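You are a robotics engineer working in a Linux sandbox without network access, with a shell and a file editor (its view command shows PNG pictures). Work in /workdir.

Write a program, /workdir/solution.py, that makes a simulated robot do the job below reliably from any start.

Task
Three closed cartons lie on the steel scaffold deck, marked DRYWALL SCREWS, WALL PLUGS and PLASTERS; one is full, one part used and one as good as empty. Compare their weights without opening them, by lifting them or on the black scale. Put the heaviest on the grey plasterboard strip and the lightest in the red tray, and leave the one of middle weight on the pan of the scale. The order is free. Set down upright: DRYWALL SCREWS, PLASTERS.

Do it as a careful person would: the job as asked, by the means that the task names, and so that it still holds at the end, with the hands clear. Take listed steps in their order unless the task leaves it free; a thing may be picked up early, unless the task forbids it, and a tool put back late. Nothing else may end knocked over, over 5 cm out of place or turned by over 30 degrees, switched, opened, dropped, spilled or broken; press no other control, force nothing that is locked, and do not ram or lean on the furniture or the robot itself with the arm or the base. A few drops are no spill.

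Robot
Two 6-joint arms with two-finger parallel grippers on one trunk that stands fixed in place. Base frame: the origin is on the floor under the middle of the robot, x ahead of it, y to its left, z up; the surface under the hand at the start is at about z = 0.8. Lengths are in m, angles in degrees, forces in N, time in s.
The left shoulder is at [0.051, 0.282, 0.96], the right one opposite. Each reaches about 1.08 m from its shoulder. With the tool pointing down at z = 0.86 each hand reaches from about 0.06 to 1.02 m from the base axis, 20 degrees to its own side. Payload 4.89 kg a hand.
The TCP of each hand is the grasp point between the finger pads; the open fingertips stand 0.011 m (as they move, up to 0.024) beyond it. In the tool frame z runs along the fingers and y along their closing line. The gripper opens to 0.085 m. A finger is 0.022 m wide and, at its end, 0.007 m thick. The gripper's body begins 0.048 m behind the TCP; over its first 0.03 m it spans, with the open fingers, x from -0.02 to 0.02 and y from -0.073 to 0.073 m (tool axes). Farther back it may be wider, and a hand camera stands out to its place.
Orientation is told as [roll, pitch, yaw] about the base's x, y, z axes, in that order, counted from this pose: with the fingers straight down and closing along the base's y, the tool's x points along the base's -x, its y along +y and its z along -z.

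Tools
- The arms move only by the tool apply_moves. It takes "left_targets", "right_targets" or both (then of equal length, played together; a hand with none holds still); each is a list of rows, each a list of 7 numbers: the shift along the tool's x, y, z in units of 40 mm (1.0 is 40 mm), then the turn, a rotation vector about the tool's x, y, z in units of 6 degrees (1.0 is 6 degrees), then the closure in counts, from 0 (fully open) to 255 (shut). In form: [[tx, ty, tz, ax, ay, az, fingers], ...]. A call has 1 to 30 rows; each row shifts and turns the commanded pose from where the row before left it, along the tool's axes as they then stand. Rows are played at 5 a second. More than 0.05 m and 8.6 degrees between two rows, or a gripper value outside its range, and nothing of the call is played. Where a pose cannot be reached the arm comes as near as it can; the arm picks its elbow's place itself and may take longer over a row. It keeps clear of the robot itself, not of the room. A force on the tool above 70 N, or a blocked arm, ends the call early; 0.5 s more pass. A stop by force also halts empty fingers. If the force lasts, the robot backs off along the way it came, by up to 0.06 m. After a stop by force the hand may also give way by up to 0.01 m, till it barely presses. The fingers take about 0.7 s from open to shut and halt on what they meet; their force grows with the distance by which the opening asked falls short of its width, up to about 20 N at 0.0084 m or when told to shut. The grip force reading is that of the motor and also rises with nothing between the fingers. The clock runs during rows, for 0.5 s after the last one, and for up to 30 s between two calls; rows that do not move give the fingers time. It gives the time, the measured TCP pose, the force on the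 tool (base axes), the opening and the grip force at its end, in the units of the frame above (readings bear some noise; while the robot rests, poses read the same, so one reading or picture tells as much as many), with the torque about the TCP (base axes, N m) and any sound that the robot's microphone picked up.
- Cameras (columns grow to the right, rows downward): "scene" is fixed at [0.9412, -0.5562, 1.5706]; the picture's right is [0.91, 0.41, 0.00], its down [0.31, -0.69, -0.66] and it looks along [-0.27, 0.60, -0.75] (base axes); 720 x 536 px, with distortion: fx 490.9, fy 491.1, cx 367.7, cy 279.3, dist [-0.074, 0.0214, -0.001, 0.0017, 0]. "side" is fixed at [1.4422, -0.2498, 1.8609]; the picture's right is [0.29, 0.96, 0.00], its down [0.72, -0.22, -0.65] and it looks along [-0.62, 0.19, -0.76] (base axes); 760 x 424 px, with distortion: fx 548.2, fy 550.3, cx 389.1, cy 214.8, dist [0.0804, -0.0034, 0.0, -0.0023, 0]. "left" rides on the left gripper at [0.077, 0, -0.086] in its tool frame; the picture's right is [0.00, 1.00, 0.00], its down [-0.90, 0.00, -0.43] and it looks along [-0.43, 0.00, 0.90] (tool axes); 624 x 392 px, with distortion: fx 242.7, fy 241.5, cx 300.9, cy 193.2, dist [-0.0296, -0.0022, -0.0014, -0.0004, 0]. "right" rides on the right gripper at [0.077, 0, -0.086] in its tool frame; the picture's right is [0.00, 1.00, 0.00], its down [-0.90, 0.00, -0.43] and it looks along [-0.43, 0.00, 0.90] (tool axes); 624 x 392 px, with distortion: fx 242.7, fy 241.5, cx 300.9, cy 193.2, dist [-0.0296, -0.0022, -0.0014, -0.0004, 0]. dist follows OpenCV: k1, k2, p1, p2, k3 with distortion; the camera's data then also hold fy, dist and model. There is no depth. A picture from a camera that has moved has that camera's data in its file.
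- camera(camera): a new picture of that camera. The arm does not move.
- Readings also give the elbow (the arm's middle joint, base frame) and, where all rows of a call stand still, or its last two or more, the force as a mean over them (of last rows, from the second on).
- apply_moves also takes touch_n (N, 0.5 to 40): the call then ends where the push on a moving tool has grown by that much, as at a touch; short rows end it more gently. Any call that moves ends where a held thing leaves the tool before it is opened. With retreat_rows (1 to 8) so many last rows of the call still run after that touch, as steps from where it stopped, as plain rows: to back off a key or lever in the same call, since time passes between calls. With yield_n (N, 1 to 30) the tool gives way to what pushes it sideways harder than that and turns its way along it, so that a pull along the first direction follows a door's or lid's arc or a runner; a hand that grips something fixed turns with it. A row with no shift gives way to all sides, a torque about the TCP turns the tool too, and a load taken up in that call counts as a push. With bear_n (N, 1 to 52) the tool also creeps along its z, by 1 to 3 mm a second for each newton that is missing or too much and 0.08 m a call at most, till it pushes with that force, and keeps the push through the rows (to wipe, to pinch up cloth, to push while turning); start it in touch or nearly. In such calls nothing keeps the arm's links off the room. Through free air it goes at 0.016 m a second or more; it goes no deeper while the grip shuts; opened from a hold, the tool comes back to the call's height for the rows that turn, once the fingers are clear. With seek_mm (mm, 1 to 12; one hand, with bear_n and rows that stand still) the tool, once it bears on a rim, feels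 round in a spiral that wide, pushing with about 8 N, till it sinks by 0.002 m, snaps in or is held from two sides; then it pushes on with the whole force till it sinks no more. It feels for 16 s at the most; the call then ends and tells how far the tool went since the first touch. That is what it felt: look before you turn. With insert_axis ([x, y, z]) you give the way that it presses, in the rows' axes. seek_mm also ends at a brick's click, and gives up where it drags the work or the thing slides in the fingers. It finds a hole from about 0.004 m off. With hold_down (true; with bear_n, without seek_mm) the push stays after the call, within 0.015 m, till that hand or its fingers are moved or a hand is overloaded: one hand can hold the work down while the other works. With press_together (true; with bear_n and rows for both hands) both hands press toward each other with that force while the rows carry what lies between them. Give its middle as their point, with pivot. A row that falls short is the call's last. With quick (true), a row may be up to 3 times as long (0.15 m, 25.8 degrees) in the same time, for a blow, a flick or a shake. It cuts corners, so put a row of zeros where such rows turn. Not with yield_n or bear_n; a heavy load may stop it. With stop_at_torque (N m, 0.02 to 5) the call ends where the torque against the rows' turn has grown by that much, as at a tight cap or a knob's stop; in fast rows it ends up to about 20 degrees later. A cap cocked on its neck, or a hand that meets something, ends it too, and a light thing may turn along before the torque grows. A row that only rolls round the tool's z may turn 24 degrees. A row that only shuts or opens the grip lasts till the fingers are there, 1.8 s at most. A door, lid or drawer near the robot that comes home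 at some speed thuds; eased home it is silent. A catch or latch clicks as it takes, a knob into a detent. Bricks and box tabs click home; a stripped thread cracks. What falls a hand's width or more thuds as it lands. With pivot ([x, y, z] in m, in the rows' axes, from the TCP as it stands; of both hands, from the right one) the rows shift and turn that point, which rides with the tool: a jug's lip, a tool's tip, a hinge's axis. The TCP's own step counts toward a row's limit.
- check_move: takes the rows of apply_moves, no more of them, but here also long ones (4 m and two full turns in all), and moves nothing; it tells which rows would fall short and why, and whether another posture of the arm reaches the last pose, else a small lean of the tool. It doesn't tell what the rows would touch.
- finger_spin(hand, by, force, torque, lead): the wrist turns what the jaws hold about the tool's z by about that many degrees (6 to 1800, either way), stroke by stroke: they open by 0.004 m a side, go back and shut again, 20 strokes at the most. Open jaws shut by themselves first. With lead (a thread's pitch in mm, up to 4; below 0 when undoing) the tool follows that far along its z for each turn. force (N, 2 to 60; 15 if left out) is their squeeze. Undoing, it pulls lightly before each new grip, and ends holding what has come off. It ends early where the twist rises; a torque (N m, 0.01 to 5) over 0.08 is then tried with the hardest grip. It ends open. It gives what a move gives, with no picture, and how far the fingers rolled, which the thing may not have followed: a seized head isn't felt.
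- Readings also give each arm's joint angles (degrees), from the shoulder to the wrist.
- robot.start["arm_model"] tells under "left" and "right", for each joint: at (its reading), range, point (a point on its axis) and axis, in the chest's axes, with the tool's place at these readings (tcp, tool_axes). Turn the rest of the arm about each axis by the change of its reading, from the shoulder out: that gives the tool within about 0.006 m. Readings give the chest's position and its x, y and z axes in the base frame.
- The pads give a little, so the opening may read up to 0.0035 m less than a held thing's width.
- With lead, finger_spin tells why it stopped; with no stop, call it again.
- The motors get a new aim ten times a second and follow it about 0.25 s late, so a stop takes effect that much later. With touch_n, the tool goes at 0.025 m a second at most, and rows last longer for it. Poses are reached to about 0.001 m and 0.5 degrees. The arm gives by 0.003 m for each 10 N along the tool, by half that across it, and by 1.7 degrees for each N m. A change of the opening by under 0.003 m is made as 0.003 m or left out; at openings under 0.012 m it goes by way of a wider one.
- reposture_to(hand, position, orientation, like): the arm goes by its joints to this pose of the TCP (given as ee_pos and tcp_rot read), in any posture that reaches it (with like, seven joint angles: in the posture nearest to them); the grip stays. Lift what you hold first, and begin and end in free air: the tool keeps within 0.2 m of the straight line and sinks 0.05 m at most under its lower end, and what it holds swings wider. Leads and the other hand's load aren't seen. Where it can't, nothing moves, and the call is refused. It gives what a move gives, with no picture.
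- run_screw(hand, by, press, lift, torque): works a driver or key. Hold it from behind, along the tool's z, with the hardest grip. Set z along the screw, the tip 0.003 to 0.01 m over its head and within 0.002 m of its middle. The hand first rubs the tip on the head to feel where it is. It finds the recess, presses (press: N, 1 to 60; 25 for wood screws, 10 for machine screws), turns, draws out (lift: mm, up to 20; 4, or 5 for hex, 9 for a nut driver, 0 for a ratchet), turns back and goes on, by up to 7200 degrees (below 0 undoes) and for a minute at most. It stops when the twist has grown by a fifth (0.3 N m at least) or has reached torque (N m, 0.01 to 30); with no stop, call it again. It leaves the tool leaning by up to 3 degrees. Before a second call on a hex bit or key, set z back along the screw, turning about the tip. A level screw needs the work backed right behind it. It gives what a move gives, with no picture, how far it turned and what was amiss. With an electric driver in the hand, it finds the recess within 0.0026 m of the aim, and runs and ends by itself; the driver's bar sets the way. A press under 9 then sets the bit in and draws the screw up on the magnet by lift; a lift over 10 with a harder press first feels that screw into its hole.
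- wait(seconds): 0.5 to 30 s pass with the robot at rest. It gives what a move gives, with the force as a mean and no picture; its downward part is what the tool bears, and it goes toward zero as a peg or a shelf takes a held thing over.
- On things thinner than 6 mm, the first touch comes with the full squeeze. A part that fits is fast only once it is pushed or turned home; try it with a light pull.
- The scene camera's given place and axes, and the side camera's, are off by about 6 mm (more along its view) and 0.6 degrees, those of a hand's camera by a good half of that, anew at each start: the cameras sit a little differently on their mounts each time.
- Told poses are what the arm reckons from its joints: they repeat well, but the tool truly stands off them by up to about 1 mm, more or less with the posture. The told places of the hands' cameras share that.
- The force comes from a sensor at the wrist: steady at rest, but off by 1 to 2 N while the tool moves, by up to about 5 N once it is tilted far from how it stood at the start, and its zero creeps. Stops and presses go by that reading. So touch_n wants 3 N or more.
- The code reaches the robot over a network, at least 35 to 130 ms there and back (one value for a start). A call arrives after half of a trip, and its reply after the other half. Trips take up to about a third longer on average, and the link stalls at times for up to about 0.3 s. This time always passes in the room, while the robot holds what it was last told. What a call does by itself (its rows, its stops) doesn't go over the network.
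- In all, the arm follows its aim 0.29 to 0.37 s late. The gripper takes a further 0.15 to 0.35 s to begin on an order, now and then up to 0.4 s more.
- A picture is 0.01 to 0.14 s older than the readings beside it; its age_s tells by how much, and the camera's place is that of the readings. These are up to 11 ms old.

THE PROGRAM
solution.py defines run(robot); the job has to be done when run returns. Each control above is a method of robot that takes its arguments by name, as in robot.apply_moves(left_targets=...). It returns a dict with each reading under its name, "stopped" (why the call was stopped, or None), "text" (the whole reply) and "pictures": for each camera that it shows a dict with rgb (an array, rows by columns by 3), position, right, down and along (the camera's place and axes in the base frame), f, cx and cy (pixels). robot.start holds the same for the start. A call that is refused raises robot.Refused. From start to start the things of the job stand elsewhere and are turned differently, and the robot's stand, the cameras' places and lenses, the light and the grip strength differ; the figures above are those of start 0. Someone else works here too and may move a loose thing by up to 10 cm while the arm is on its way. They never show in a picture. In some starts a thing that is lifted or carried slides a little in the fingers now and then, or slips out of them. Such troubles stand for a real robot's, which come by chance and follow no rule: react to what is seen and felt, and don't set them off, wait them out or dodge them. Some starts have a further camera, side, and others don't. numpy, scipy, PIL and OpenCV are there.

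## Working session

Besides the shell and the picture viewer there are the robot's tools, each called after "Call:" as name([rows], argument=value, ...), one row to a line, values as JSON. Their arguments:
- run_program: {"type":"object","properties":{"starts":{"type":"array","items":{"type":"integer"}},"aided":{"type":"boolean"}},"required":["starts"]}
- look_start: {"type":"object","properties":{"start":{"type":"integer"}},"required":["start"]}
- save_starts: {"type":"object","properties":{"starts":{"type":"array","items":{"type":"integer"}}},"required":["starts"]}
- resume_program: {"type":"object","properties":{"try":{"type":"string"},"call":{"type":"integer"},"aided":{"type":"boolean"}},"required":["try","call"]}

Start 0 reads:
time_s: 0.0
left_ee_pos: [0.5651, 0.2526, 1.133]
left_tcp_rot: [0.0, 0.0, 0.0]
left_ft_force: [0.0, 0.0, 0.0]
left_torque: [0.0, 0.0, 0.0]
left_width: 0.0853
left_grasp_force: 0.0
left_joint angles: [3.7, 3.1, 0.0, 88.3, 91.4, 90.0, 3.7]
left_elbow: [0.0819, 0.4121, 1.384]
right_ee_pos: [0.6358, -0.3134, 1.1012]
right_tcp_rot: [0.0, 0.0, 0.0]
right_ft_force: [0.0, 0.0, 0.0]
right_torque: [0.0, 0.0, 0.0]
right_width: 0.0853
right_grasp_force: 0.0
right_joint angles: [-2.7, 10.8, 0.0, 84.2, 95.0, 90.0, -2.7]
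right_elbow: [0.1401, -0.4171, 1.3769]
chest position: [0.0001, -0.0001, 0.9601]
chest axes: [[1.0, 0.0, 0.0], [0.0, 1.0, 0.0], [0.0, 0.0, 1.0]]
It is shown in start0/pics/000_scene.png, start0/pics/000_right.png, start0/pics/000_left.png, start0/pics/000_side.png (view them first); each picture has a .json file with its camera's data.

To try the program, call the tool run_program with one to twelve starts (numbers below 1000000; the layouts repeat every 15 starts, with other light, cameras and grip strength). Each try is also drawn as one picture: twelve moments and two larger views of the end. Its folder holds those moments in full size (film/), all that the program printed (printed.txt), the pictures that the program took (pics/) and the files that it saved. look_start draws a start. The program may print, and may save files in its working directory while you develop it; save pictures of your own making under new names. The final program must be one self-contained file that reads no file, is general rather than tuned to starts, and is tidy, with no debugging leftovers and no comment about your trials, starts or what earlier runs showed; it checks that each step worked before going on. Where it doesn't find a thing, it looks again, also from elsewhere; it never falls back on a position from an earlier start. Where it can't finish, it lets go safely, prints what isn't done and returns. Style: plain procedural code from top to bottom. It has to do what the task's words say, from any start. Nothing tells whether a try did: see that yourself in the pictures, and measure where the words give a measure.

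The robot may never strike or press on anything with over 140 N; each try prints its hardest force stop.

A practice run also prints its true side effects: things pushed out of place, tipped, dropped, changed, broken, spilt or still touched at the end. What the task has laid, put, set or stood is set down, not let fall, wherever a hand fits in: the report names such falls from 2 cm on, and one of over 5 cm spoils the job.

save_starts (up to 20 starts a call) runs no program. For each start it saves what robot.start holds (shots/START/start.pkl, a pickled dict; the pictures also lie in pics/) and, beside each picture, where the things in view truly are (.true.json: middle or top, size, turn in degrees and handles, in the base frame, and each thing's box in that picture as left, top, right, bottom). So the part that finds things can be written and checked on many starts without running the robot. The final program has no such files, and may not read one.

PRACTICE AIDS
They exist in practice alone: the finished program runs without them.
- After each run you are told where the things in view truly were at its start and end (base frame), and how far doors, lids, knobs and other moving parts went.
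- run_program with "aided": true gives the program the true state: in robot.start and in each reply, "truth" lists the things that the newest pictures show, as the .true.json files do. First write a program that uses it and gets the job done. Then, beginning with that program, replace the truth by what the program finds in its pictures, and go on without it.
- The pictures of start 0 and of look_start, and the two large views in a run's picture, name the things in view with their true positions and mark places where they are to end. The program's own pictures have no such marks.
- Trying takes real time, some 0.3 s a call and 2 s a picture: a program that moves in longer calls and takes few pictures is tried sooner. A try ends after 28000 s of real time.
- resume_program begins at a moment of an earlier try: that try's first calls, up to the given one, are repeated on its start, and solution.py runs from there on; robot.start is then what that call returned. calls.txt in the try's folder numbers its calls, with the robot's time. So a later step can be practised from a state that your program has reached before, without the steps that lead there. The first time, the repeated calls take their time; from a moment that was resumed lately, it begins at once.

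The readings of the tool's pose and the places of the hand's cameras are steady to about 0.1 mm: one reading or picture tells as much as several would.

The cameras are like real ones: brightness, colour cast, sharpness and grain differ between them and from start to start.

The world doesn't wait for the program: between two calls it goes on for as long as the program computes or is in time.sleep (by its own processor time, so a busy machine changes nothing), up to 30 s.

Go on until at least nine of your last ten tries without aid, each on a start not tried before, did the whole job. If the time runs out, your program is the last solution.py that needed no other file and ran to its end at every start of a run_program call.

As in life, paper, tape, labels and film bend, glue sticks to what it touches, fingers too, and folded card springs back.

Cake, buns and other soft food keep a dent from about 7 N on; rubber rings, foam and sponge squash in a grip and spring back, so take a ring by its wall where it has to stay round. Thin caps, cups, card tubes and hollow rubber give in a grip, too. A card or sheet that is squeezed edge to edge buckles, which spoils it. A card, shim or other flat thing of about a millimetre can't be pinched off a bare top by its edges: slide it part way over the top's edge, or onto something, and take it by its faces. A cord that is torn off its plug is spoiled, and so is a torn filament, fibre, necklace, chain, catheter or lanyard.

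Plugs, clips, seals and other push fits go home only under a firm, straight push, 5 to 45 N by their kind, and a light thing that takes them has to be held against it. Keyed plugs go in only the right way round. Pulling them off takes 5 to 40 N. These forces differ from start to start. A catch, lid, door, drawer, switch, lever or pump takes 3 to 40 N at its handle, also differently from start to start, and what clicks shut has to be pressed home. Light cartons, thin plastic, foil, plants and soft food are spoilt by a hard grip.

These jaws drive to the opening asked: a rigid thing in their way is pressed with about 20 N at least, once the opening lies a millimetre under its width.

```bash
cd /workdir; ls -laR . | head -50; cat start0/pics/*.json; nproc; python3 -V; pip list 2>/dev/null
```

```text
.:
total 16
drwxr-xr-x  4 agent agent 4096 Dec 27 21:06 .
drwxr-xr-x 22 root  root  4096 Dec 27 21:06 ..
drwxr-xr-x  2 agent agent 4096 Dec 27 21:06 pics
drwxr-xr-x  3 agent agent 4096 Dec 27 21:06 start0

./pics:
total 8
drwxr-xr-x 2 agent agent 4096 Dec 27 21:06 .
drwxr-xr-x 4 agent agent 4096 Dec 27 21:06 ..

./start0:
total 12
drwxr-xr-x 3 agent agent 4096 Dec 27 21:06 .
drwxr-xr-x 4 agent agent 4096 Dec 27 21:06 ..
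drwxr-xr-x 2 agent agent 4096 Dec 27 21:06 pics

./start0/pics:
total 1924
drwxr-xr-x 2 agent agent   4096 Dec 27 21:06 .
drwxr-xr-x 3 agent agent   4096 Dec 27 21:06 ..
-rw-r--r-- 1 agent agent    270 Jan  1  1970 000_left.json
-rw-r--r-- 1 agent agent 392354 Jan  1  1970 000_left.png
-rw-r--r-- 1 agent agent    275 Jan  1  1970 000_right.json
-rw-r--r-- 1 agent agent 411054 Jan  1  1970 000_right.png
-rw-r--r-- 1 agent agent    275 Jan  1  1970 000_scene.json
-rw-r--r-- 1 agent agent 605219 Jan  1  1970 000_scene.png
-rw-r--r-- 1 agent agent    274 Jan  1  1970 000_side.json
-rw-r--r-- 1 agent agent 531497 Jan  1  1970 000_side.png
{"position": [0.4879, 0.2534, 1.2186], "right": [-0.0014, 1.0, 0.0005], "down": [0.9028, 0.001, 0.43], "along": [0.43, 0.001, -0.9028], "f": 242.7, "cx": 300.9, "cy": 193.2, "fy": 241.5, "dist": [-0.0296, -0.0022, -0.0014, -0.0004, 0], "model": "radial", "age_s": 0.037}{"position": [0.5594, -0.312, 1.1876], "right": [-0.001, 1.0, 0.0012], "down": [0.9032, 0.0004, 0.4293], "along": [0.4293, 0.0015, -0.9032], "f": 242.7, "cx": 300.9, "cy": 193.2, "fy": 241.5, "dist": [-0.0296, -0.0022, -0.0014, -0.0004, 0], "model": "radial", "age_s": 0.045}{"position": [0.9412, -0.5562, 1.5706], "right": [0.9111, 0.4121, 0.0], "down": [0.3101, -0.6856, -0.6587], "along": [-0.2715, 0.6001, -0.7524], "f": 490.9, "cx": 367.7, "cy": 279.3, "fy": 491.1, "dist": [-0.074, 0.0214, -0.001, 0.0017, 0], "model": "radial", "age_s": 0.096}{"position": [1.4422, -0.2498, 1.8609], "right": [0.2943, 0.9557, 0.0], "down": [0.7249, -0.2232, -0.6517], "along": [-0.6229, 0.1918, -0.7584], "f": 548.2, "cx": 389.1, "cy": 214.8, "fy": 550.3, "dist": [0.0804, -0.0034, 0.0, -0.0023, 0], "model": "radial", "age_s": 0.104}2
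Python 3.13.15
```

View /workdir/start0/pics/000_scene.png

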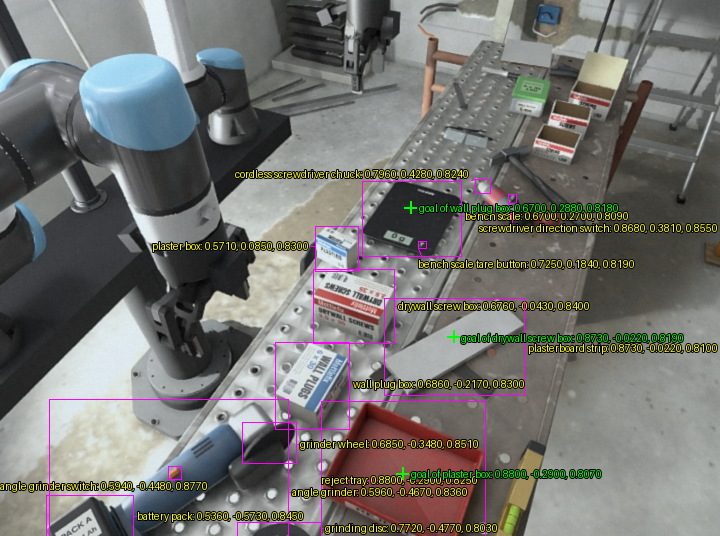

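View /workdir/start0/pics/000_right.png

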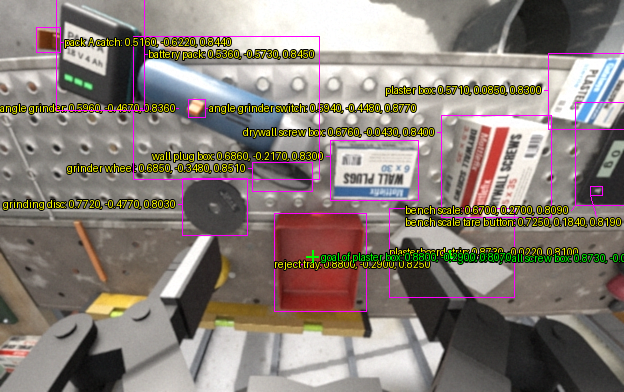

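View /workdir/start0/pics/000_left.png

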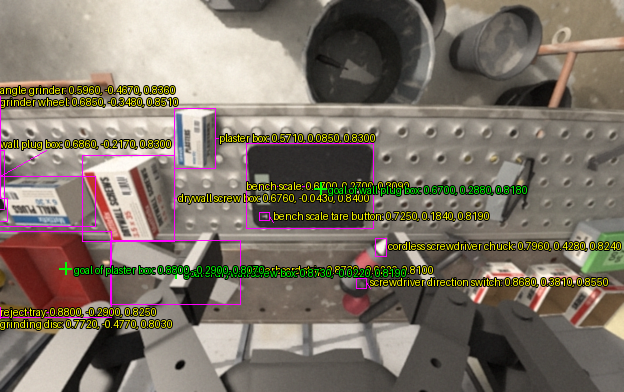

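View /workdir/start0/pics/000_side.png

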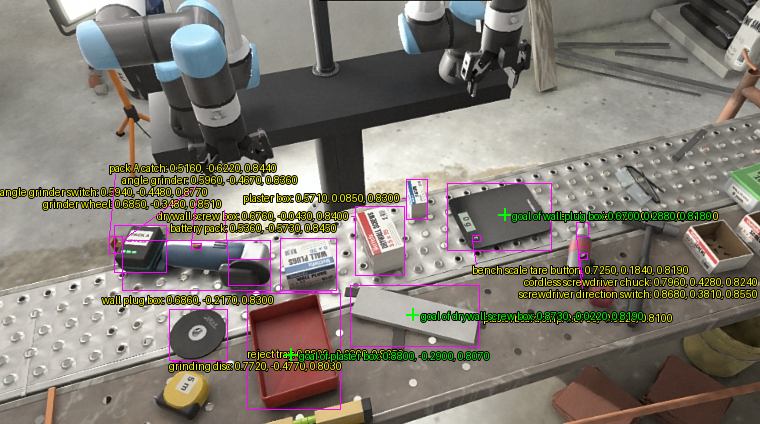

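Call:
save_starts(starts=[0,1,2,3,4,5,6,7,8,9,10,11,12,13,14,15,16,17,18,19])

```text
shots/0: start.pkl, pics/000_scene.true.json, pics/000_right.true.json, pics/000_left.true.json, pics/000_side.true.json
shots/1: start.pkl, pics/000_scene.true.json, pics/000_right.true.json, pics/000_left.true.json, pics/000_side.true.json
shots/2: start.pkl, pics/000_scene.true.json, pics/000_right.true.json, pics/000_left.true.json, pics/000_side.true.json
shots/3: start.pkl, pics/000_scene.true.json, pics/000_right.true.json, pics/000_left.true.json, pics/000_side.true.json
shots/4: start.pkl, pics/000_scene.true.json, pics/000_right.true.json, pics/000_left.true.json, pics/000_side.true.json
shots/5: start.pkl, pics/000_scene.true.json, pics/000_right.true.json, pics/000_left.true.json, pics/000_side.true.json
shots/6: start.pkl, pics/000_scene.true.json, pics/000_right.true.json, pics/000_left.true.json, pics/000_side.true.json
shots/7: start.pkl, pics/000_scene.true.json, pics/000_right.true.json, pics/000_left.true.json, pics/000_side.true.json
shots/8: start.pkl, pics/000_scene.true.json, pics/000_right.true.json, pics/000_left.true.json, pics/000_side.true.json
shots/9: start.pkl, pics/000_scene.true.json, pics/000_right.true.json, pics/000_left.true.json, pics/000_side.true.json
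shots/10: start.pkl, pics/000_scene.true.json, pics/000_right.true.json, pics/000_left.true.json, pics/000_side.true.json
shots/11: start.pkl, pics/000_scene.true.json, pics/000_right.true.json, pics/000_left.true.json, pics/000_side.true.json
shots/12: start.pkl, pics/000_scene.true.json, pics/000_right.true.json, pics/000_left.true.json, pics/000_side.true.json
shots/13: start.pkl, pics/000_scene.true.json, pics/000_right.true.json, pics/000_left.true.json, pics/000_side.true.json
shots/14: start.pkl, pics/000_scene.true.json, pics/000_right.true.json, pics/000_left.true.json, pics/000_side.true.json
shots/15: start.pkl, pics/000_scene.true.json, pics/000_right.true.json, pics/000_left.true.json, pics/000_side.true.json
shots/16: start.pkl, pics/000_scene.true.json, pics/000_right.true.json, pics/000_left.true.json, pics/000_side.true.json
shots/17: start.pkl, pics/000_scene.true.json, pics/000_right.true.json, pics/000_left.true.json, pics/000_side.true.json
shots/18: start.pkl, pics/000_scene.true.json, pics/000_right.true.json, pics/000_left.true.json, pics/000_side.true.json
shots/19: start.pkl, pics/000_scene.true.json, pics/000_right.true.json, pics/000_left.true.json, pics/000_side.true.json
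```

```bash
cd /workdir; mkdir -p dev; cat > dev/common.py <<'E'
import pickle,json,glob,os,numpy as np,cv2
def load(n):
    return pickle.load(open(f'/workdir/shots/{n}/start.pkl','rb'))
def truth(n):
    T={}
    for f in glob.glob(f'/workdir/shots/{n}/pics/*.true.json'):
        for t in json.load(open(f))['things']:
            T[t['name']]=t
    return T
E
cd dev; python3 -c "
from common import *
for n in range(20):
    s=load(n);T=truth(n)
    print(n,list(s['pictures']),s['left_ee_pos'],s['right_ee_pos'],s['left_tcp_rot'],s['chest position'],s['pictures']['scene']['position'], s['pictures']['scene']['rgb'].shape,s['pictures']['left']['rgb'].shape,s['pictures']['left']['f'])
    for k in ['drywall screw box','wall plug box','plaster box','plasterboard strip','reject tray','bench scale','bench scale pan']:
        t=T.get(k)
        print('   ',k,t and (t.get('centre',t.get('top')),t['size'],t['yaw'],t.get('tilt'),t.get('foot_top_z')))
    print('    other',[k for k in T if k not in ['drywall screw box','wall plug box','plaster box','plasterboard strip','reject tray','bench scale','bench scale pan']])
"
```

```text
0 ['scene', 'right', 'left', 'side'] [0.5651, 0.2526, 1.133] [0.6358, -0.3134, 1.1012] [0.0, 0.0, 0.0] [0.0001, -0.0001, 0.9601] [ 0.9412 -0.5562  1.5706] (536, 720, 3) (392, 624, 3) 242.7
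    drywall screw box ([0.676, -0.043, 0.84], [0.13, 0.075, 0.08], -178.0, 0, [0.8, 0.88])
    wall plug box ([0.686, -0.217, 0.83], [0.11, 0.075, 0.06], -90.0, 0, [0.8, 0.86])
    plaster box ([0.571, 0.085, 0.83], [0.08, 0.04, 0.06], 172.0, 0, [0.8, 0.86])
    plasterboard strip ([0.873, -0.022, 0.81], [0.27, 0.075, 0.012], -122.0, 1, [0.8, 0.82])
    reject tray ([0.88, -0.29, 0.825], [0.2, 0.15, 0.05], 0.0, 0, [0.8, 0.85])
    bench scale ([0.67, 0.27, 0.809], [0.17, 0.22, 0.018], 0.0, 0, [0.8, 0.818])
    bench scale pan ([0.67, 0.288, 0.818], [0.146, 0.14], 0.0, None, None)
    other ['grinder wheel', 'angle grinder switch', 'angle grinder', 'bench scale tare button', 'grinding disc', 'battery pack', 'pack A catch', 'cordless screwdriver chuck', 'screwdriver direction switch']
1 ['scene', 'right', 'left', 'side'] [0.5292, 0.1875, 1.1393] [0.54, -0.1508, 1.0651] [-0.1, -0.1, 0.0] [-0.0, -0.0001, 0.96] [1.3842 0.102  1.4241] (536, 720, 3) (392, 624, 3) 242.7
    drywall screw box ([0.64, 0.02, 0.84], [0.13, 0.075, 0.08], 0.0, 0, [0.8, 0.88])
    wall plug box ([0.696, -0.095, 0.83], [0.11, 0.075, 0.06], -3.0, 0, [0.8, 0.86])
    plaster box ([0.58, 0.119, 0.83], [0.08, 0.04, 0.06], 35.0, 0, [0.8, 0.86])
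    plasterboard strip ([0.873, 0.028, 0.81], [0.27, 0.075, 0.012], -122.0, 1, [0.8, 0.82])
    reject tray ([0.88, -0.24, 0.825], [0.2, 0.15, 0.05], 0.0, 0, [0.8, 0.85])
    bench scale ([0.67, 0.32, 0.809], [0.17, 0.22, 0.018], 0.0, 0, [0.8, 0.818])
    bench scale pan ([0.67, 0.338, 0.818], [0.146, 0.14], 0.0, None, None)
    other ['grinder wheel', 'angle grinder switch', 'angle grinder', 'bench scale tare button', 'steel square', 'battery pack', 'grinding disc']
2 ['scene', 'right', 'left', 'side'] [0.537, 0.2648, 1.121] [0.5291, -0.1828, 1.0855] [0.0, 0.0, 0.0] [-0.0002, -0.0001, 0.96] [0.5655 0.7842 1.4214] (536, 720, 3) (392, 624, 3) 242.7
    drywall screw box ([0.489, 0.012, 0.84], [0.13, 0.075, 0.08], 129.0, 0, [0.8, 0.88])
    wall plug box ([0.585, -0.137, 0.83], [0.11, 0.075, 0.06], -91.0, 0, [0.8, 0.86])
    plaster box ([0.469, 0.148, 0.83], [0.08, 0.04, 0.06], 15.0, 0, [0.8, 0.86])
    plasterboard strip ([0.773, 0.028, 0.81], [0.27, 0.075, 0.012], -122.0, 1, [0.8, 0.82])
    reject tray ([0.78, -0.24, 0.825], [0.2, 0.15, 0.05], 0.0, 0, [0.8, 0.85])
    bench scale ([0.57, 0.32, 0.809], [0.17, 0.22, 0.018], 0.0, 0, [0.8, 0.818])
    bench scale pan ([0.57, 0.338, 0.818], [0.146, 0.14], 0.0, None, None)
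    other ['grinder wheel', 'angle grinder switch', 'bench scale tare button', 'angle grinder', 'screwdriver direction switch', 'steel square', 'cordless screwdriver chuck', 'grinding disc', 'battery pack']
3 ['scene', 'right', 'left', 'side'] [0.6464, 0.2898, 1.0638] [0.5111, -0.2299, 1.1031] [0.0, 0.0, 0.0] [-0.0, 0.0001, 0.96] [ 1.1499 -0.187   1.6192] (536, 720, 3) (392, 624, 3) 242.7
    drywall screw box ([0.613, 0.02, 0.84], [0.13, 0.075, 0.08], -145.0, 0, [0.8, 0.88])
    wall plug box ([0.52, -0.106, 0.83], [0.11, 0.075, 0.06], 1.0, 0, [0.8, 0.86])
    plaster box ([0.661, 0.145, 0.83], [0.08, 0.04, 0.06], 160.0, 0, [0.8, 0.86])
    plasterboard strip ([0.823, 0.028, 0.81], [0.27, 0.075, 0.012], -122.0, 1, [0.8, 0.82])
    reject tray ([0.83, -0.24, 0.825], [0.2, 0.15, 0.05], 0.0, 0, [0.8, 0.85])
    bench scale ([0.62, 0.32, 0.809], [0.17, 0.22, 0.018], 0.0, 0, [0.8, 0.818])
    bench scale pan ([0.62, 0.338, 0.818], [0.146, 0.14], 0.0, None, None)
    other ['bench scale tare button', 'angle grinder switch', 'grinder wheel', 'screwdriver direction switch', 'angle grinder', 'cordless screwdriver chuck', 'cordless screwdriver run button', 'cordless screwdriver', 'battery pack']
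4 ['scene', 'right', 'left', 'side'] [0.6634, 0.2465, 1.0605] [0.5674, -0.357, 1.0935] [0.0, 0.0, 0.0] [0.0, 0.0, 0.96] [1.2076 0.0743 1.6261] (536, 720, 3) (392, 624, 3) 242.7
    drywall screw box ([0.609, -0.078, 0.84], [0.13, 0.075, 0.08], 39.0, 0, [0.8, 0.88])
    wall plug box ([0.59, -0.226, 0.83], [0.11, 0.075, 0.06], 79.0, 0, [0.8, 0.86])
    plaster box ([0.844, 0.164, 0.83], [0.08, 0.04, 0.06], -149.0, 0, [0.8, 0.86])
    plasterboard strip ([0.873, -0.072, 0.81], [0.27, 0.075, 0.012], -122.0, 1, [0.8, 0.82])
    reject tray ([0.88, -0.34, 0.825], [0.2, 0.15, 0.05], 0.0, 0, [0.8, 0.85])
    bench scale ([0.67, 0.22, 0.809], [0.17, 0.22, 0.018], 0.0, 0, [0.8, 0.818])
    bench scale pan ([0.67, 0.238, 0.818], [0.146, 0.14], 0.0, None, None)
    other ['angle grinder switch', 'grinder wheel', 'bench scale tare button', 'angle grinder', 'cordless screwdriver chuck', 'screwdriver direction switch', 'cordless screwdriver run button', 'cordless screwdriver', 'battery pack']
5 ['scene', 'right', 'left', 'side'] [0.5344, 0.2578, 1.0953] [0.6079, -0.229, 1.1189] [0.0, 0.0, 0.0] [0.0, 0.0, 0.9602] [1.1135e+00 5.0000e-04 1.6706e+00] (536, 720, 3) (392, 624, 3) 242.7
    drywall screw box ([0.558, 0.021, 0.84], [0.13, 0.075, 0.08], 58.0, 0, [0.8, 0.88])
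    wall plug box ([0.562, -0.17, 0.83], [0.11, 0.075, 0.06], 163.0, 0, [0.8, 0.86])
    plaster box ([0.645, 0.146, 0.83], [0.08, 0.04, 0.06], -175.0, 0, [0.8, 0.86])
    plasterboard strip ([0.823, 0.028, 0.81], [0.27, 0.075, 0.012], -122.0, 1, [0.8, 0.82])
    reject tray ([0.83, -0.24, 0.825], [0.2, 0.15, 0.05], 0.0, 0, [0.8, 0.85])
    bench scale ([0.62, 0.32, 0.809], [0.17, 0.22, 0.018], 0.0, 0, [0.8, 0.818])
    bench scale pan ([0.62, 0.338, 0.818], [0.146, 0.14], 0.0, None, None)
    other ['grinder wheel', 'angle grinder switch', 'bench scale tare button', 'angle grinder', 'grinding disc', 'cordless screwdriver chuck', 'screwdriver direction switch', 'battery pack', 'steel square']
6 ['scene', 'right', 'left', 'side'] [0.5271, 0.1897, 1.0674] [0.615, -0.2591, 1.0857] [0.0, 0.0, 0.0] [-0.0003, 0.0, 0.96] [ 0.9332 -0.6424  1.5787] (536, 720, 3) (392, 624, 3) 242.7
    drywall screw box ([0.68, -0.061, 0.84], [0.13, 0.075, 0.08], -2.0, 0, [0.8, 0.88])
    wall plug box ([0.583, -0.229, 0.83], [0.11, 0.075, 0.06], 19.0, 0, [0.8, 0.86])
    plaster box ([0.718, 0.036, 0.83], [0.08, 0.04, 0.06], -88.0, 0, [0.8, 0.86])
    plasterboard strip ([0.873, -0.072, 0.81], [0.27, 0.075, 0.012], -122.0, 1, [0.8, 0.82])
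    reject tray ([0.88, -0.34, 0.825], [0.2, 0.15, 0.05], 0.0, 0, [0.8, 0.85])
    bench scale ([0.67, 0.22, 0.809], [0.17, 0.22, 0.018], 0.0, 0, [0.8, 0.818])
    bench scale pan ([0.67, 0.238, 0.818], [0.146, 0.14], 0.0, None, None)
    other ['grinder wheel', 'angle grinder switch', 'bench scale tare button', 'angle grinder', 'steel square', 'cordless screwdriver chuck', 'grinding disc', 'screwdriver direction switch', 'battery pack']
7 ['scene', 'right', 'left', 'side'] [0.5064, 0.2403, 1.0865] [0.5691, -0.2053, 1.0669] [0.0, 0.0, -0.1] [-0.0001, -0.0001, 0.9599] [ 1.0195 -0.5244  1.5219] (536, 720, 3) (392, 624, 3) 242.7
    drywall screw box ([0.678, 0.023, 0.84], [0.13, 0.075, 0.08], -40.0, 0, [0.8, 0.88])
    wall plug box ([0.618, -0.123, 0.83], [0.11, 0.075, 0.06], -1.0, 0, [0.8, 0.86])
    plaster box ([0.681, 0.145, 0.83], [0.08, 0.04, 0.06], -17.0, 0, [0.8, 0.86])
    plasterboard strip ([0.873, 0.028, 0.81], [0.27, 0.075, 0.012], -122.0, 1, [0.8, 0.82])
    reject tray ([0.88, -0.24, 0.825], [0.2, 0.15, 0.05], 0.0, 0, [0.8, 0.85])
    bench scale ([0.67, 0.32, 0.809], [0.17, 0.22, 0.018], 0.0, 0, [0.8, 0.818])
    bench scale pan ([0.67, 0.338, 0.818], [0.146, 0.14], 0.0, None, None)
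    other ['grinder wheel', 'angle grinder switch', 'angle grinder', 'bench scale tare button', 'battery pack', 'grinding disc', 'steel square', 'pack A catch']
8 ['scene', 'right', 'left', 'side'] [0.5733, 0.2368, 1.06] [0.5368, -0.1617, 1.1397] [0.0, 0.0, 0.0] [0.0001, -0.0001, 0.96] [1.1835 0.2801 1.5216] (536, 720, 3) (392, 624, 3) 242.7
    drywall screw box ([0.514, 0.026, 0.84], [0.13, 0.075, 0.08], 124.0, 0, [0.8, 0.88])
    wall plug box ([0.492, -0.156, 0.83], [0.11, 0.075, 0.06], -175.0, 0, [0.8, 0.86])
    plaster box ([0.515, 0.151, 0.83], [0.08, 0.04, 0.06], 9.0, 0, [0.8, 0.86])
    plasterboard strip ([0.773, 0.028, 0.81], [0.27, 0.075, 0.012], -122.0, 1, [0.8, 0.82])
    reject tray ([0.78, -0.24, 0.825], [0.2, 0.15, 0.05], 0.0, 0, [0.8, 0.85])
    bench scale ([0.57, 0.32, 0.809], [0.17, 0.22, 0.018], 0.0, 0, [0.8, 0.818])
    bench scale pan ([0.57, 0.338, 0.818], [0.146, 0.14], 0.0, None, None)
    other ['bench scale tare button', 'grinder wheel', 'screwdriver direction switch', 'angle grinder switch', 'cordless screwdriver chuck', 'angle grinder', 'cordless screwdriver run button', 'cordless screwdriver', 'steel square']
9 ['scene', 'right', 'left', 'side'] [0.5266, 0.193, 1.122] [0.5098, -0.2323, 1.1194] [0.1, 0.0, 0.0] [0.0001, -0.0001, 0.9601] [ 1.032  -0.4674  1.5625] (536, 720, 3) (392, 624, 3) 242.7
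    drywall screw box ([0.566, -0.026, 0.84], [0.13, 0.075, 0.08], -164.0, 0, [0.8, 0.88])
    wall plug box ([0.656, -0.186, 0.83], [0.11, 0.075, 0.06], -100.0, 0, [0.8, 0.86])
    plaster box ([0.79, 0.201, 0.83], [0.08, 0.04, 0.06], -31.0, 0, [0.8, 0.86])
    plasterboard strip ([0.823, -0.022, 0.81], [0.27, 0.075, 0.012], -122.0, 1, [0.8, 0.82])
    reject tray ([0.83, -0.29, 0.825], [0.2, 0.15, 0.05], 0.0, 0, [0.8, 0.85])
    bench scale ([0.62, 0.27, 0.809], [0.17, 0.22, 0.018], 0.0, 0, [0.8, 0.818])
    bench scale pan ([0.62, 0.288, 0.818], [0.146, 0.14], 0.0, None, None)
    other ['grinder wheel', 'angle grinder switch', 'bench scale tare button', 'angle grinder', 'battery pack', 'screwdriver direction switch', 'cordless screwdriver chuck']
10 ['scene', 'right', 'left', 'side'] [0.5379, 0.1568, 1.139] [0.661, -0.3848, 1.09] [0.0, 0.0, 0.0] [0.0001, 0.0001, 0.96] [1.2937 0.2529 1.3844] (536, 720, 3) (392, 624, 3) 242.7
    drywall screw box ([0.526, -0.067, 0.84], [0.13, 0.075, 0.08], 175.0, 0, [0.8, 0.88])
    wall plug box ([0.533, -0.187, 0.83], [0.11, 0.075, 0.06], 97.0, 0, [0.8, 0.86])
    plaster box ([0.65, 0.02, 0.83], [0.08, 0.04, 0.06], 76.0, 0, [0.8, 0.86])
    plasterboard strip ([0.823, -0.072, 0.81], [0.27, 0.075, 0.012], -122.0, 1, [0.8, 0.82])
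    reject tray ([0.83, -0.34, 0.825], [0.2, 0.15, 0.05], 0.0, 0, [0.8, 0.85])
    bench scale ([0.62, 0.22, 0.809], [0.17, 0.22, 0.018], 0.0, 0, [0.8, 0.818])
    bench scale pan ([0.62, 0.238, 0.818], [0.146, 0.14], 0.0, None, None)
    other ['grinder wheel', 'angle grinder switch', 'angle grinder', 'grinding disc', 'bench scale tare button', 'tape measure', 'battery pack', 'steel square', 'pack A catch']
11 ['scene', 'right', 'left', 'side'] [0.5271, 0.191, 1.1281] [0.6177, -0.3105, 1.0686] [0.0, 0.0, 0.0] [-0.0001, 0.0, 0.96] [1.3516 0.2383 1.4231] (536, 720, 3) (392, 624, 3) 242.7
    drywall screw box ([0.624, -0.051, 0.84], [0.13, 0.075, 0.08], -6.0, 0, [0.8, 0.88])
    wall plug box ([0.537, -0.182, 0.83], [0.11, 0.075, 0.06], 43.0, 0, [0.8, 0.86])
    plaster box ([0.626, 0.07, 0.83], [0.08, 0.04, 0.06], 102.0, 0, [0.8, 0.86])
    plasterboard strip ([0.823, -0.022, 0.81], [0.27, 0.075, 0.012], -122.0, 1, [0.8, 0.82])
    reject tray ([0.83, -0.29, 0.825], [0.2, 0.15, 0.05], 0.0, 0, [0.8, 0.85])
    bench scale ([0.62, 0.27, 0.809], [0.17, 0.22, 0.018], 0.0, 0, [0.8, 0.818])
    bench scale pan ([0.62, 0.288, 0.818], [0.146, 0.14], 0.0, None, None)
    other ['grinder wheel', 'angle grinder switch', 'angle grinder', 'grinding disc', 'bench scale tare button', 'battery pack', 'steel square', 'tape measure', 'pack A catch']
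12 ['scene', 'right', 'left', 'side'] [0.6341, 0.207, 1.0752] [0.5215, -0.3085, 1.1423] [0.0, 0.0, 0.0] [0.0, -0.0001, 0.9597] [ 0.6912 -0.7569  1.4725] (536, 720, 3) (392, 624, 3) 242.7
    drywall screw box ([0.603, -0.026, 0.84], [0.13, 0.075, 0.08], 33.0, 0, [0.8, 0.88])
    wall plug box ([0.574, -0.202, 0.83], [0.11, 0.075, 0.06], 89.0, 0, [0.8, 0.86])
    plaster box ([0.825, 0.139, 0.83], [0.08, 0.04, 0.06], 97.0, 0, [0.8, 0.86])
    plasterboard strip ([0.873, -0.072, 0.81], [0.27, 0.075, 0.012], -122.0, 1, [0.8, 0.82])
    reject tray ([0.827, -0.348, 0.825], [0.2, 0.15, 0.05], 179.0, 0, [0.8, 0.85])
    bench scale ([0.67, 0.22, 0.809], [0.17, 0.22, 0.018], 0.0, 0, [0.8, 0.818])
    bench scale pan ([0.67, 0.238, 0.818], [0.146, 0.14], 0.0, None, None)
    other ['bench scale tare button', 'angle grinder switch', 'cordless screwdriver chuck', 'screwdriver direction switch', 'grinder wheel', 'angle grinder', 'cordless screwdriver', 'battery pack']
13 ['scene', 'right', 'left', 'side'] [0.6543, 0.3243, 1.1058] [0.5307, -0.1803, 1.0668] [0.0, 0.0, 0.1] [-0.0, -0.0001, 0.9599] [ 1.0054 -0.3686  1.6717] (536, 720, 3) (392, 624, 3) 242.7
    drywall screw box ([0.615, -0.007, 0.84], [0.13, 0.075, 0.08], -140.0, 0, [0.8, 0.88])
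    wall plug box ([0.63, -0.183, 0.83], [0.11, 0.075, 0.06], 117.0, 0, [0.8, 0.86])
    plaster box ([0.65, 0.1, 0.83], [0.08, 0.04, 0.06], 0.0, 0, [0.8, 0.86])
    plasterboard strip ([0.873, -0.022, 0.81], [0.27, 0.075, 0.012], -122.0, 1, [0.8, 0.82])
    reject tray ([0.88, -0.29, 0.825], [0.2, 0.15, 0.05], 0.0, 0, [0.8, 0.85])
    bench scale ([0.67, 0.27, 0.809], [0.17, 0.22, 0.018], 0.0, 0, [0.8, 0.818])
    bench scale pan ([0.67, 0.288, 0.818], [0.146, 0.14], 0.0, None, None)
    other ['grinder wheel', 'bench scale tare button', 'cordless screwdriver chuck', 'screwdriver direction switch', 'angle grinder switch', 'angle grinder', 'cordless screwdriver run button', 'cordless screwdriver', 'steel square']
14 ['scene', 'right', 'left', 'side'] [0.5852, 0.2502, 1.1032] [0.4922, -0.2686, 1.141] [0.0, 0.0, 0.0] [-0.0, -0.0, 0.96] [ 1.1152 -0.2853  1.6434] (536, 720, 3) (392, 624, 3) 242.7
    drywall screw box ([0.591, 0.01, 0.84], [0.13, 0.075, 0.08], -176.0, 0, [0.8, 0.88])
    wall plug box ([0.677, -0.155, 0.83], [0.11, 0.075, 0.06], -29.0, 0, [0.8, 0.86])
    plaster box ([0.722, 0.033, 0.83], [0.08, 0.04, 0.06], 71.0, 0, [0.8, 0.86])
    plasterboard strip ([0.873, -0.022, 0.81], [0.27, 0.075, 0.012], -122.0, 1, [0.8, 0.82])
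    reject tray ([0.88, -0.29, 0.825], [0.2, 0.15, 0.05], 0.0, 0, [0.8, 0.85])
    bench scale ([0.67, 0.27, 0.809], [0.17, 0.22, 0.018], 0.0, 0, [0.8, 0.818])
    bench scale pan ([0.67, 0.288, 0.818], [0.146, 0.14], 0.0, None, None)
    other ['bench scale tare button', 'angle grinder switch', 'grinder wheel', 'angle grinder', 'cordless screwdriver chuck', 'screwdriver direction switch', 'battery pack', 'cordless screwdriver run button', 'cordless screwdriver']
15 ['scene', 'right', 'left', 'side'] [0.5356, 0.1666, 1.1134] [0.5424, -0.2604, 1.0373] [0.0, 0.0, 0.0] [-0.0, 0.0001, 0.9599] [ 1.2404 -0.1891  1.577 ] (536, 720, 3) (392, 624, 3) 242.7
    drywall screw box ([0.676, -0.043, 0.84], [0.13, 0.075, 0.08], -178.0, 0, [0.8, 0.88])
    wall plug box ([0.686, -0.217, 0.83], [0.11, 0.075, 0.06], -90.0, 0, [0.8, 0.86])
    plaster box ([0.571, 0.085, 0.83], [0.08, 0.04, 0.06], 172.0, 0, [0.8, 0.86])
    plasterboard strip ([0.873, -0.022, 0.81], [0.27, 0.075, 0.012], -122.0, 1, [0.8, 0.82])
    reject tray ([0.88, -0.29, 0.825], [0.2, 0.15, 0.05], 0.0, 0, [0.8, 0.85])
    bench scale ([0.67, 0.27, 0.809], [0.17, 0.22, 0.018], 0.0, 0, [0.8, 0.818])
    bench scale pan ([0.67, 0.288, 0.818], [0.146, 0.14], 0.0, None, None)
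    other ['grinder wheel', 'angle grinder switch', 'angle grinder', 'bench scale tare button', 'battery pack', 'grinding disc', 'pack A catch', 'steel square']
16 ['scene', 'right', 'left', 'side'] [0.6282, 0.369, 1.0476] [0.5806, -0.1907, 1.0364] [0.0, 0.0, 0.1] [-0.0001, -0.0, 0.96] [1.3649 0.6182 1.7695] (536, 720, 3) (392, 624, 3) 242.7
    drywall screw box ([0.64, 0.02, 0.84], [0.13, 0.075, 0.08], 0.0, 0, [0.8, 0.88])
    wall plug box ([0.696, -0.095, 0.83], [0.11, 0.075, 0.06], -3.0, 0, [0.8, 0.86])
    plaster box ([0.58, 0.119, 0.83], [0.08, 0.04, 0.06], 35.0, 0, [0.8, 0.86])
    plasterboard strip ([0.873, 0.028, 0.81], [0.27, 0.075, 0.012], -122.0, 1, [0.8, 0.82])
    reject tray ([0.88, -0.24, 0.825], [0.2, 0.15, 0.05], 0.0, 0, [0.8, 0.85])
    bench scale ([0.67, 0.32, 0.809], [0.17, 0.22, 0.018], 0.0, 0, [0.8, 0.818])
    bench scale pan ([0.67, 0.338, 0.818], [0.146, 0.14], 0.0, None, None)
    other ['grinder wheel', 'angle grinder switch', 'angle grinder', 'bench scale tare button', 'cordless screwdriver chuck', 'screwdriver direction switch', 'cordless screwdriver run button', 'cordless screwdriver', 'grinding disc']
17 ['scene', 'right', 'left', 'side'] [0.5659, 0.3159, 1.1171] [0.6405, -0.2416, 1.1082] [0.0, 0.0, 0.0] [-0.0, 0.0001, 0.96] [ 1.3755 -0.2803  1.8021] (536, 720, 3) (392, 624, 3) 242.7
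    drywall screw box ([0.489, 0.012, 0.84], [0.13, 0.075, 0.08], 129.0, 0, [0.8, 0.88])
    wall plug box ([0.585, -0.137, 0.83], [0.11, 0.075, 0.06], -91.0, 0, [0.8, 0.86])
    plaster box ([0.469, 0.148, 0.83], [0.08, 0.04, 0.06], 15.0, 0, [0.8, 0.86])
    plasterboard strip ([0.773, 0.028, 0.81], [0.27, 0.075, 0.012], -122.0, 1, [0.8, 0.82])
    reject tray ([0.78, -0.24, 0.825], [0.2, 0.15, 0.05], 0.0, 0, [0.8, 0.85])
    bench scale ([0.57, 0.32, 0.809], [0.17, 0.22, 0.018], 0.0, 0, [0.8, 0.818])
    bench scale pan ([0.57, 0.338, 0.818], [0.146, 0.14], 0.0, None, None)
    other ['grinder wheel', 'bench scale tare button', 'angle grinder switch', 'angle grinder', 'screwdriver direction switch', 'grinding disc', 'cordless screwdriver chuck', 'cordless screwdriver run button', 'steel square']
18 ['scene', 'right', 'left', 'side'] [0.5211, 0.2063, 1.0548] [0.5408, -0.1478, 1.0723] [0.1, 0.0, -0.1] [-0.0002, -0.0, 0.96] [ 0.9117 -0.5153  1.5545] (536, 720, 3) (392, 624, 3) 242.7
    drywall screw box ([0.613, 0.02, 0.84], [0.13, 0.075, 0.08], -145.0, 0, [0.8, 0.88])
    wall plug box ([0.52, -0.106, 0.83], [0.11, 0.075, 0.06], 1.0, 0, [0.8, 0.86])
    plaster box ([0.661, 0.145, 0.83], [0.08, 0.04, 0.06], 160.0, 0, [0.8, 0.86])
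    plasterboard strip ([0.823, 0.028, 0.81], [0.27, 0.075, 0.012], -122.0, 1, [0.8, 0.82])
    reject tray ([0.83, -0.24, 0.825], [0.2, 0.15, 0.05], 0.0, 0, [0.8, 0.85])
    bench scale ([0.62, 0.32, 0.809], [0.17, 0.22, 0.018], 0.0, 0, [0.8, 0.818])
    bench scale pan ([0.62, 0.338, 0.818], [0.146, 0.14], 0.0, None, None)
    other ['grinder wheel', 'bench scale tare button', 'angle grinder switch', 'angle grinder', 'steel square', 'cordless screwdriver chuck', 'screwdriver direction switch', 'grinding disc', 'battery pack']
19 ['scene', 'right', 'left', 'side'] [0.5897, 0.2226, 1.0689] [0.6864, -0.3828, 1.0392] [0.0, -0.1, 0.0] [-0.0002, -0.0, 0.9599] [1.0798 0.3139 1.6281] (536, 720, 3) (392, 624, 3) 242.7
    drywall screw box ([0.609, -0.078, 0.84], [0.13, 0.075, 0.08], 39.0, 0, [0.8, 0.88])
    wall plug box ([0.59, -0.226, 0.83], [0.11, 0.075, 0.06], 79.0, 0, [0.8, 0.86])
    plaster box ([0.844, 0.164, 0.83], [0.08, 0.04, 0.06], -149.0, 0, [0.8, 0.86])
    plasterboard strip ([0.873, -0.072, 0.81], [0.27, 0.075, 0.012], -122.0, 1, [0.8, 0.82])
    reject tray ([0.88, -0.34, 0.825], [0.2, 0.15, 0.05], 0.0, 0, [0.8, 0.85])
    bench scale ([0.67, 0.22, 0.809], [0.17, 0.22, 0.018], 0.0, 0, [0.8, 0.818])
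    bench scale pan ([0.67, 0.238, 0.818], [0.146, 0.14], 0.0, None, None)
    other ['grinder wheel', 'angle grinder switch', 'angle grinder', 'grinding disc', 'bench scale tare button', 'battery pack', 'cordless screwdriver chuck', 'tape measure', 'screwdriver direction switch']
```

```bash
cd /workdir/dev; python3 -c "
from common import *
for part in range(3):
  ims=[]
  for n in range(part*6,part*6+6):
    s=load(n)
    im=cv2.resize(s['pictures']['scene']['rgb'],(720,536))[:,:,::-1].copy()
    cv2.putText(im,str(n),(10,30),0,1,(0,255,255),2)
    ims.append(im)
  cv2.imwrite(f'm{part}.jpg',np.vstack([np.hstack(ims[i:i+3]) for i in (0,3)]))
"
```

```text
(no output)
```

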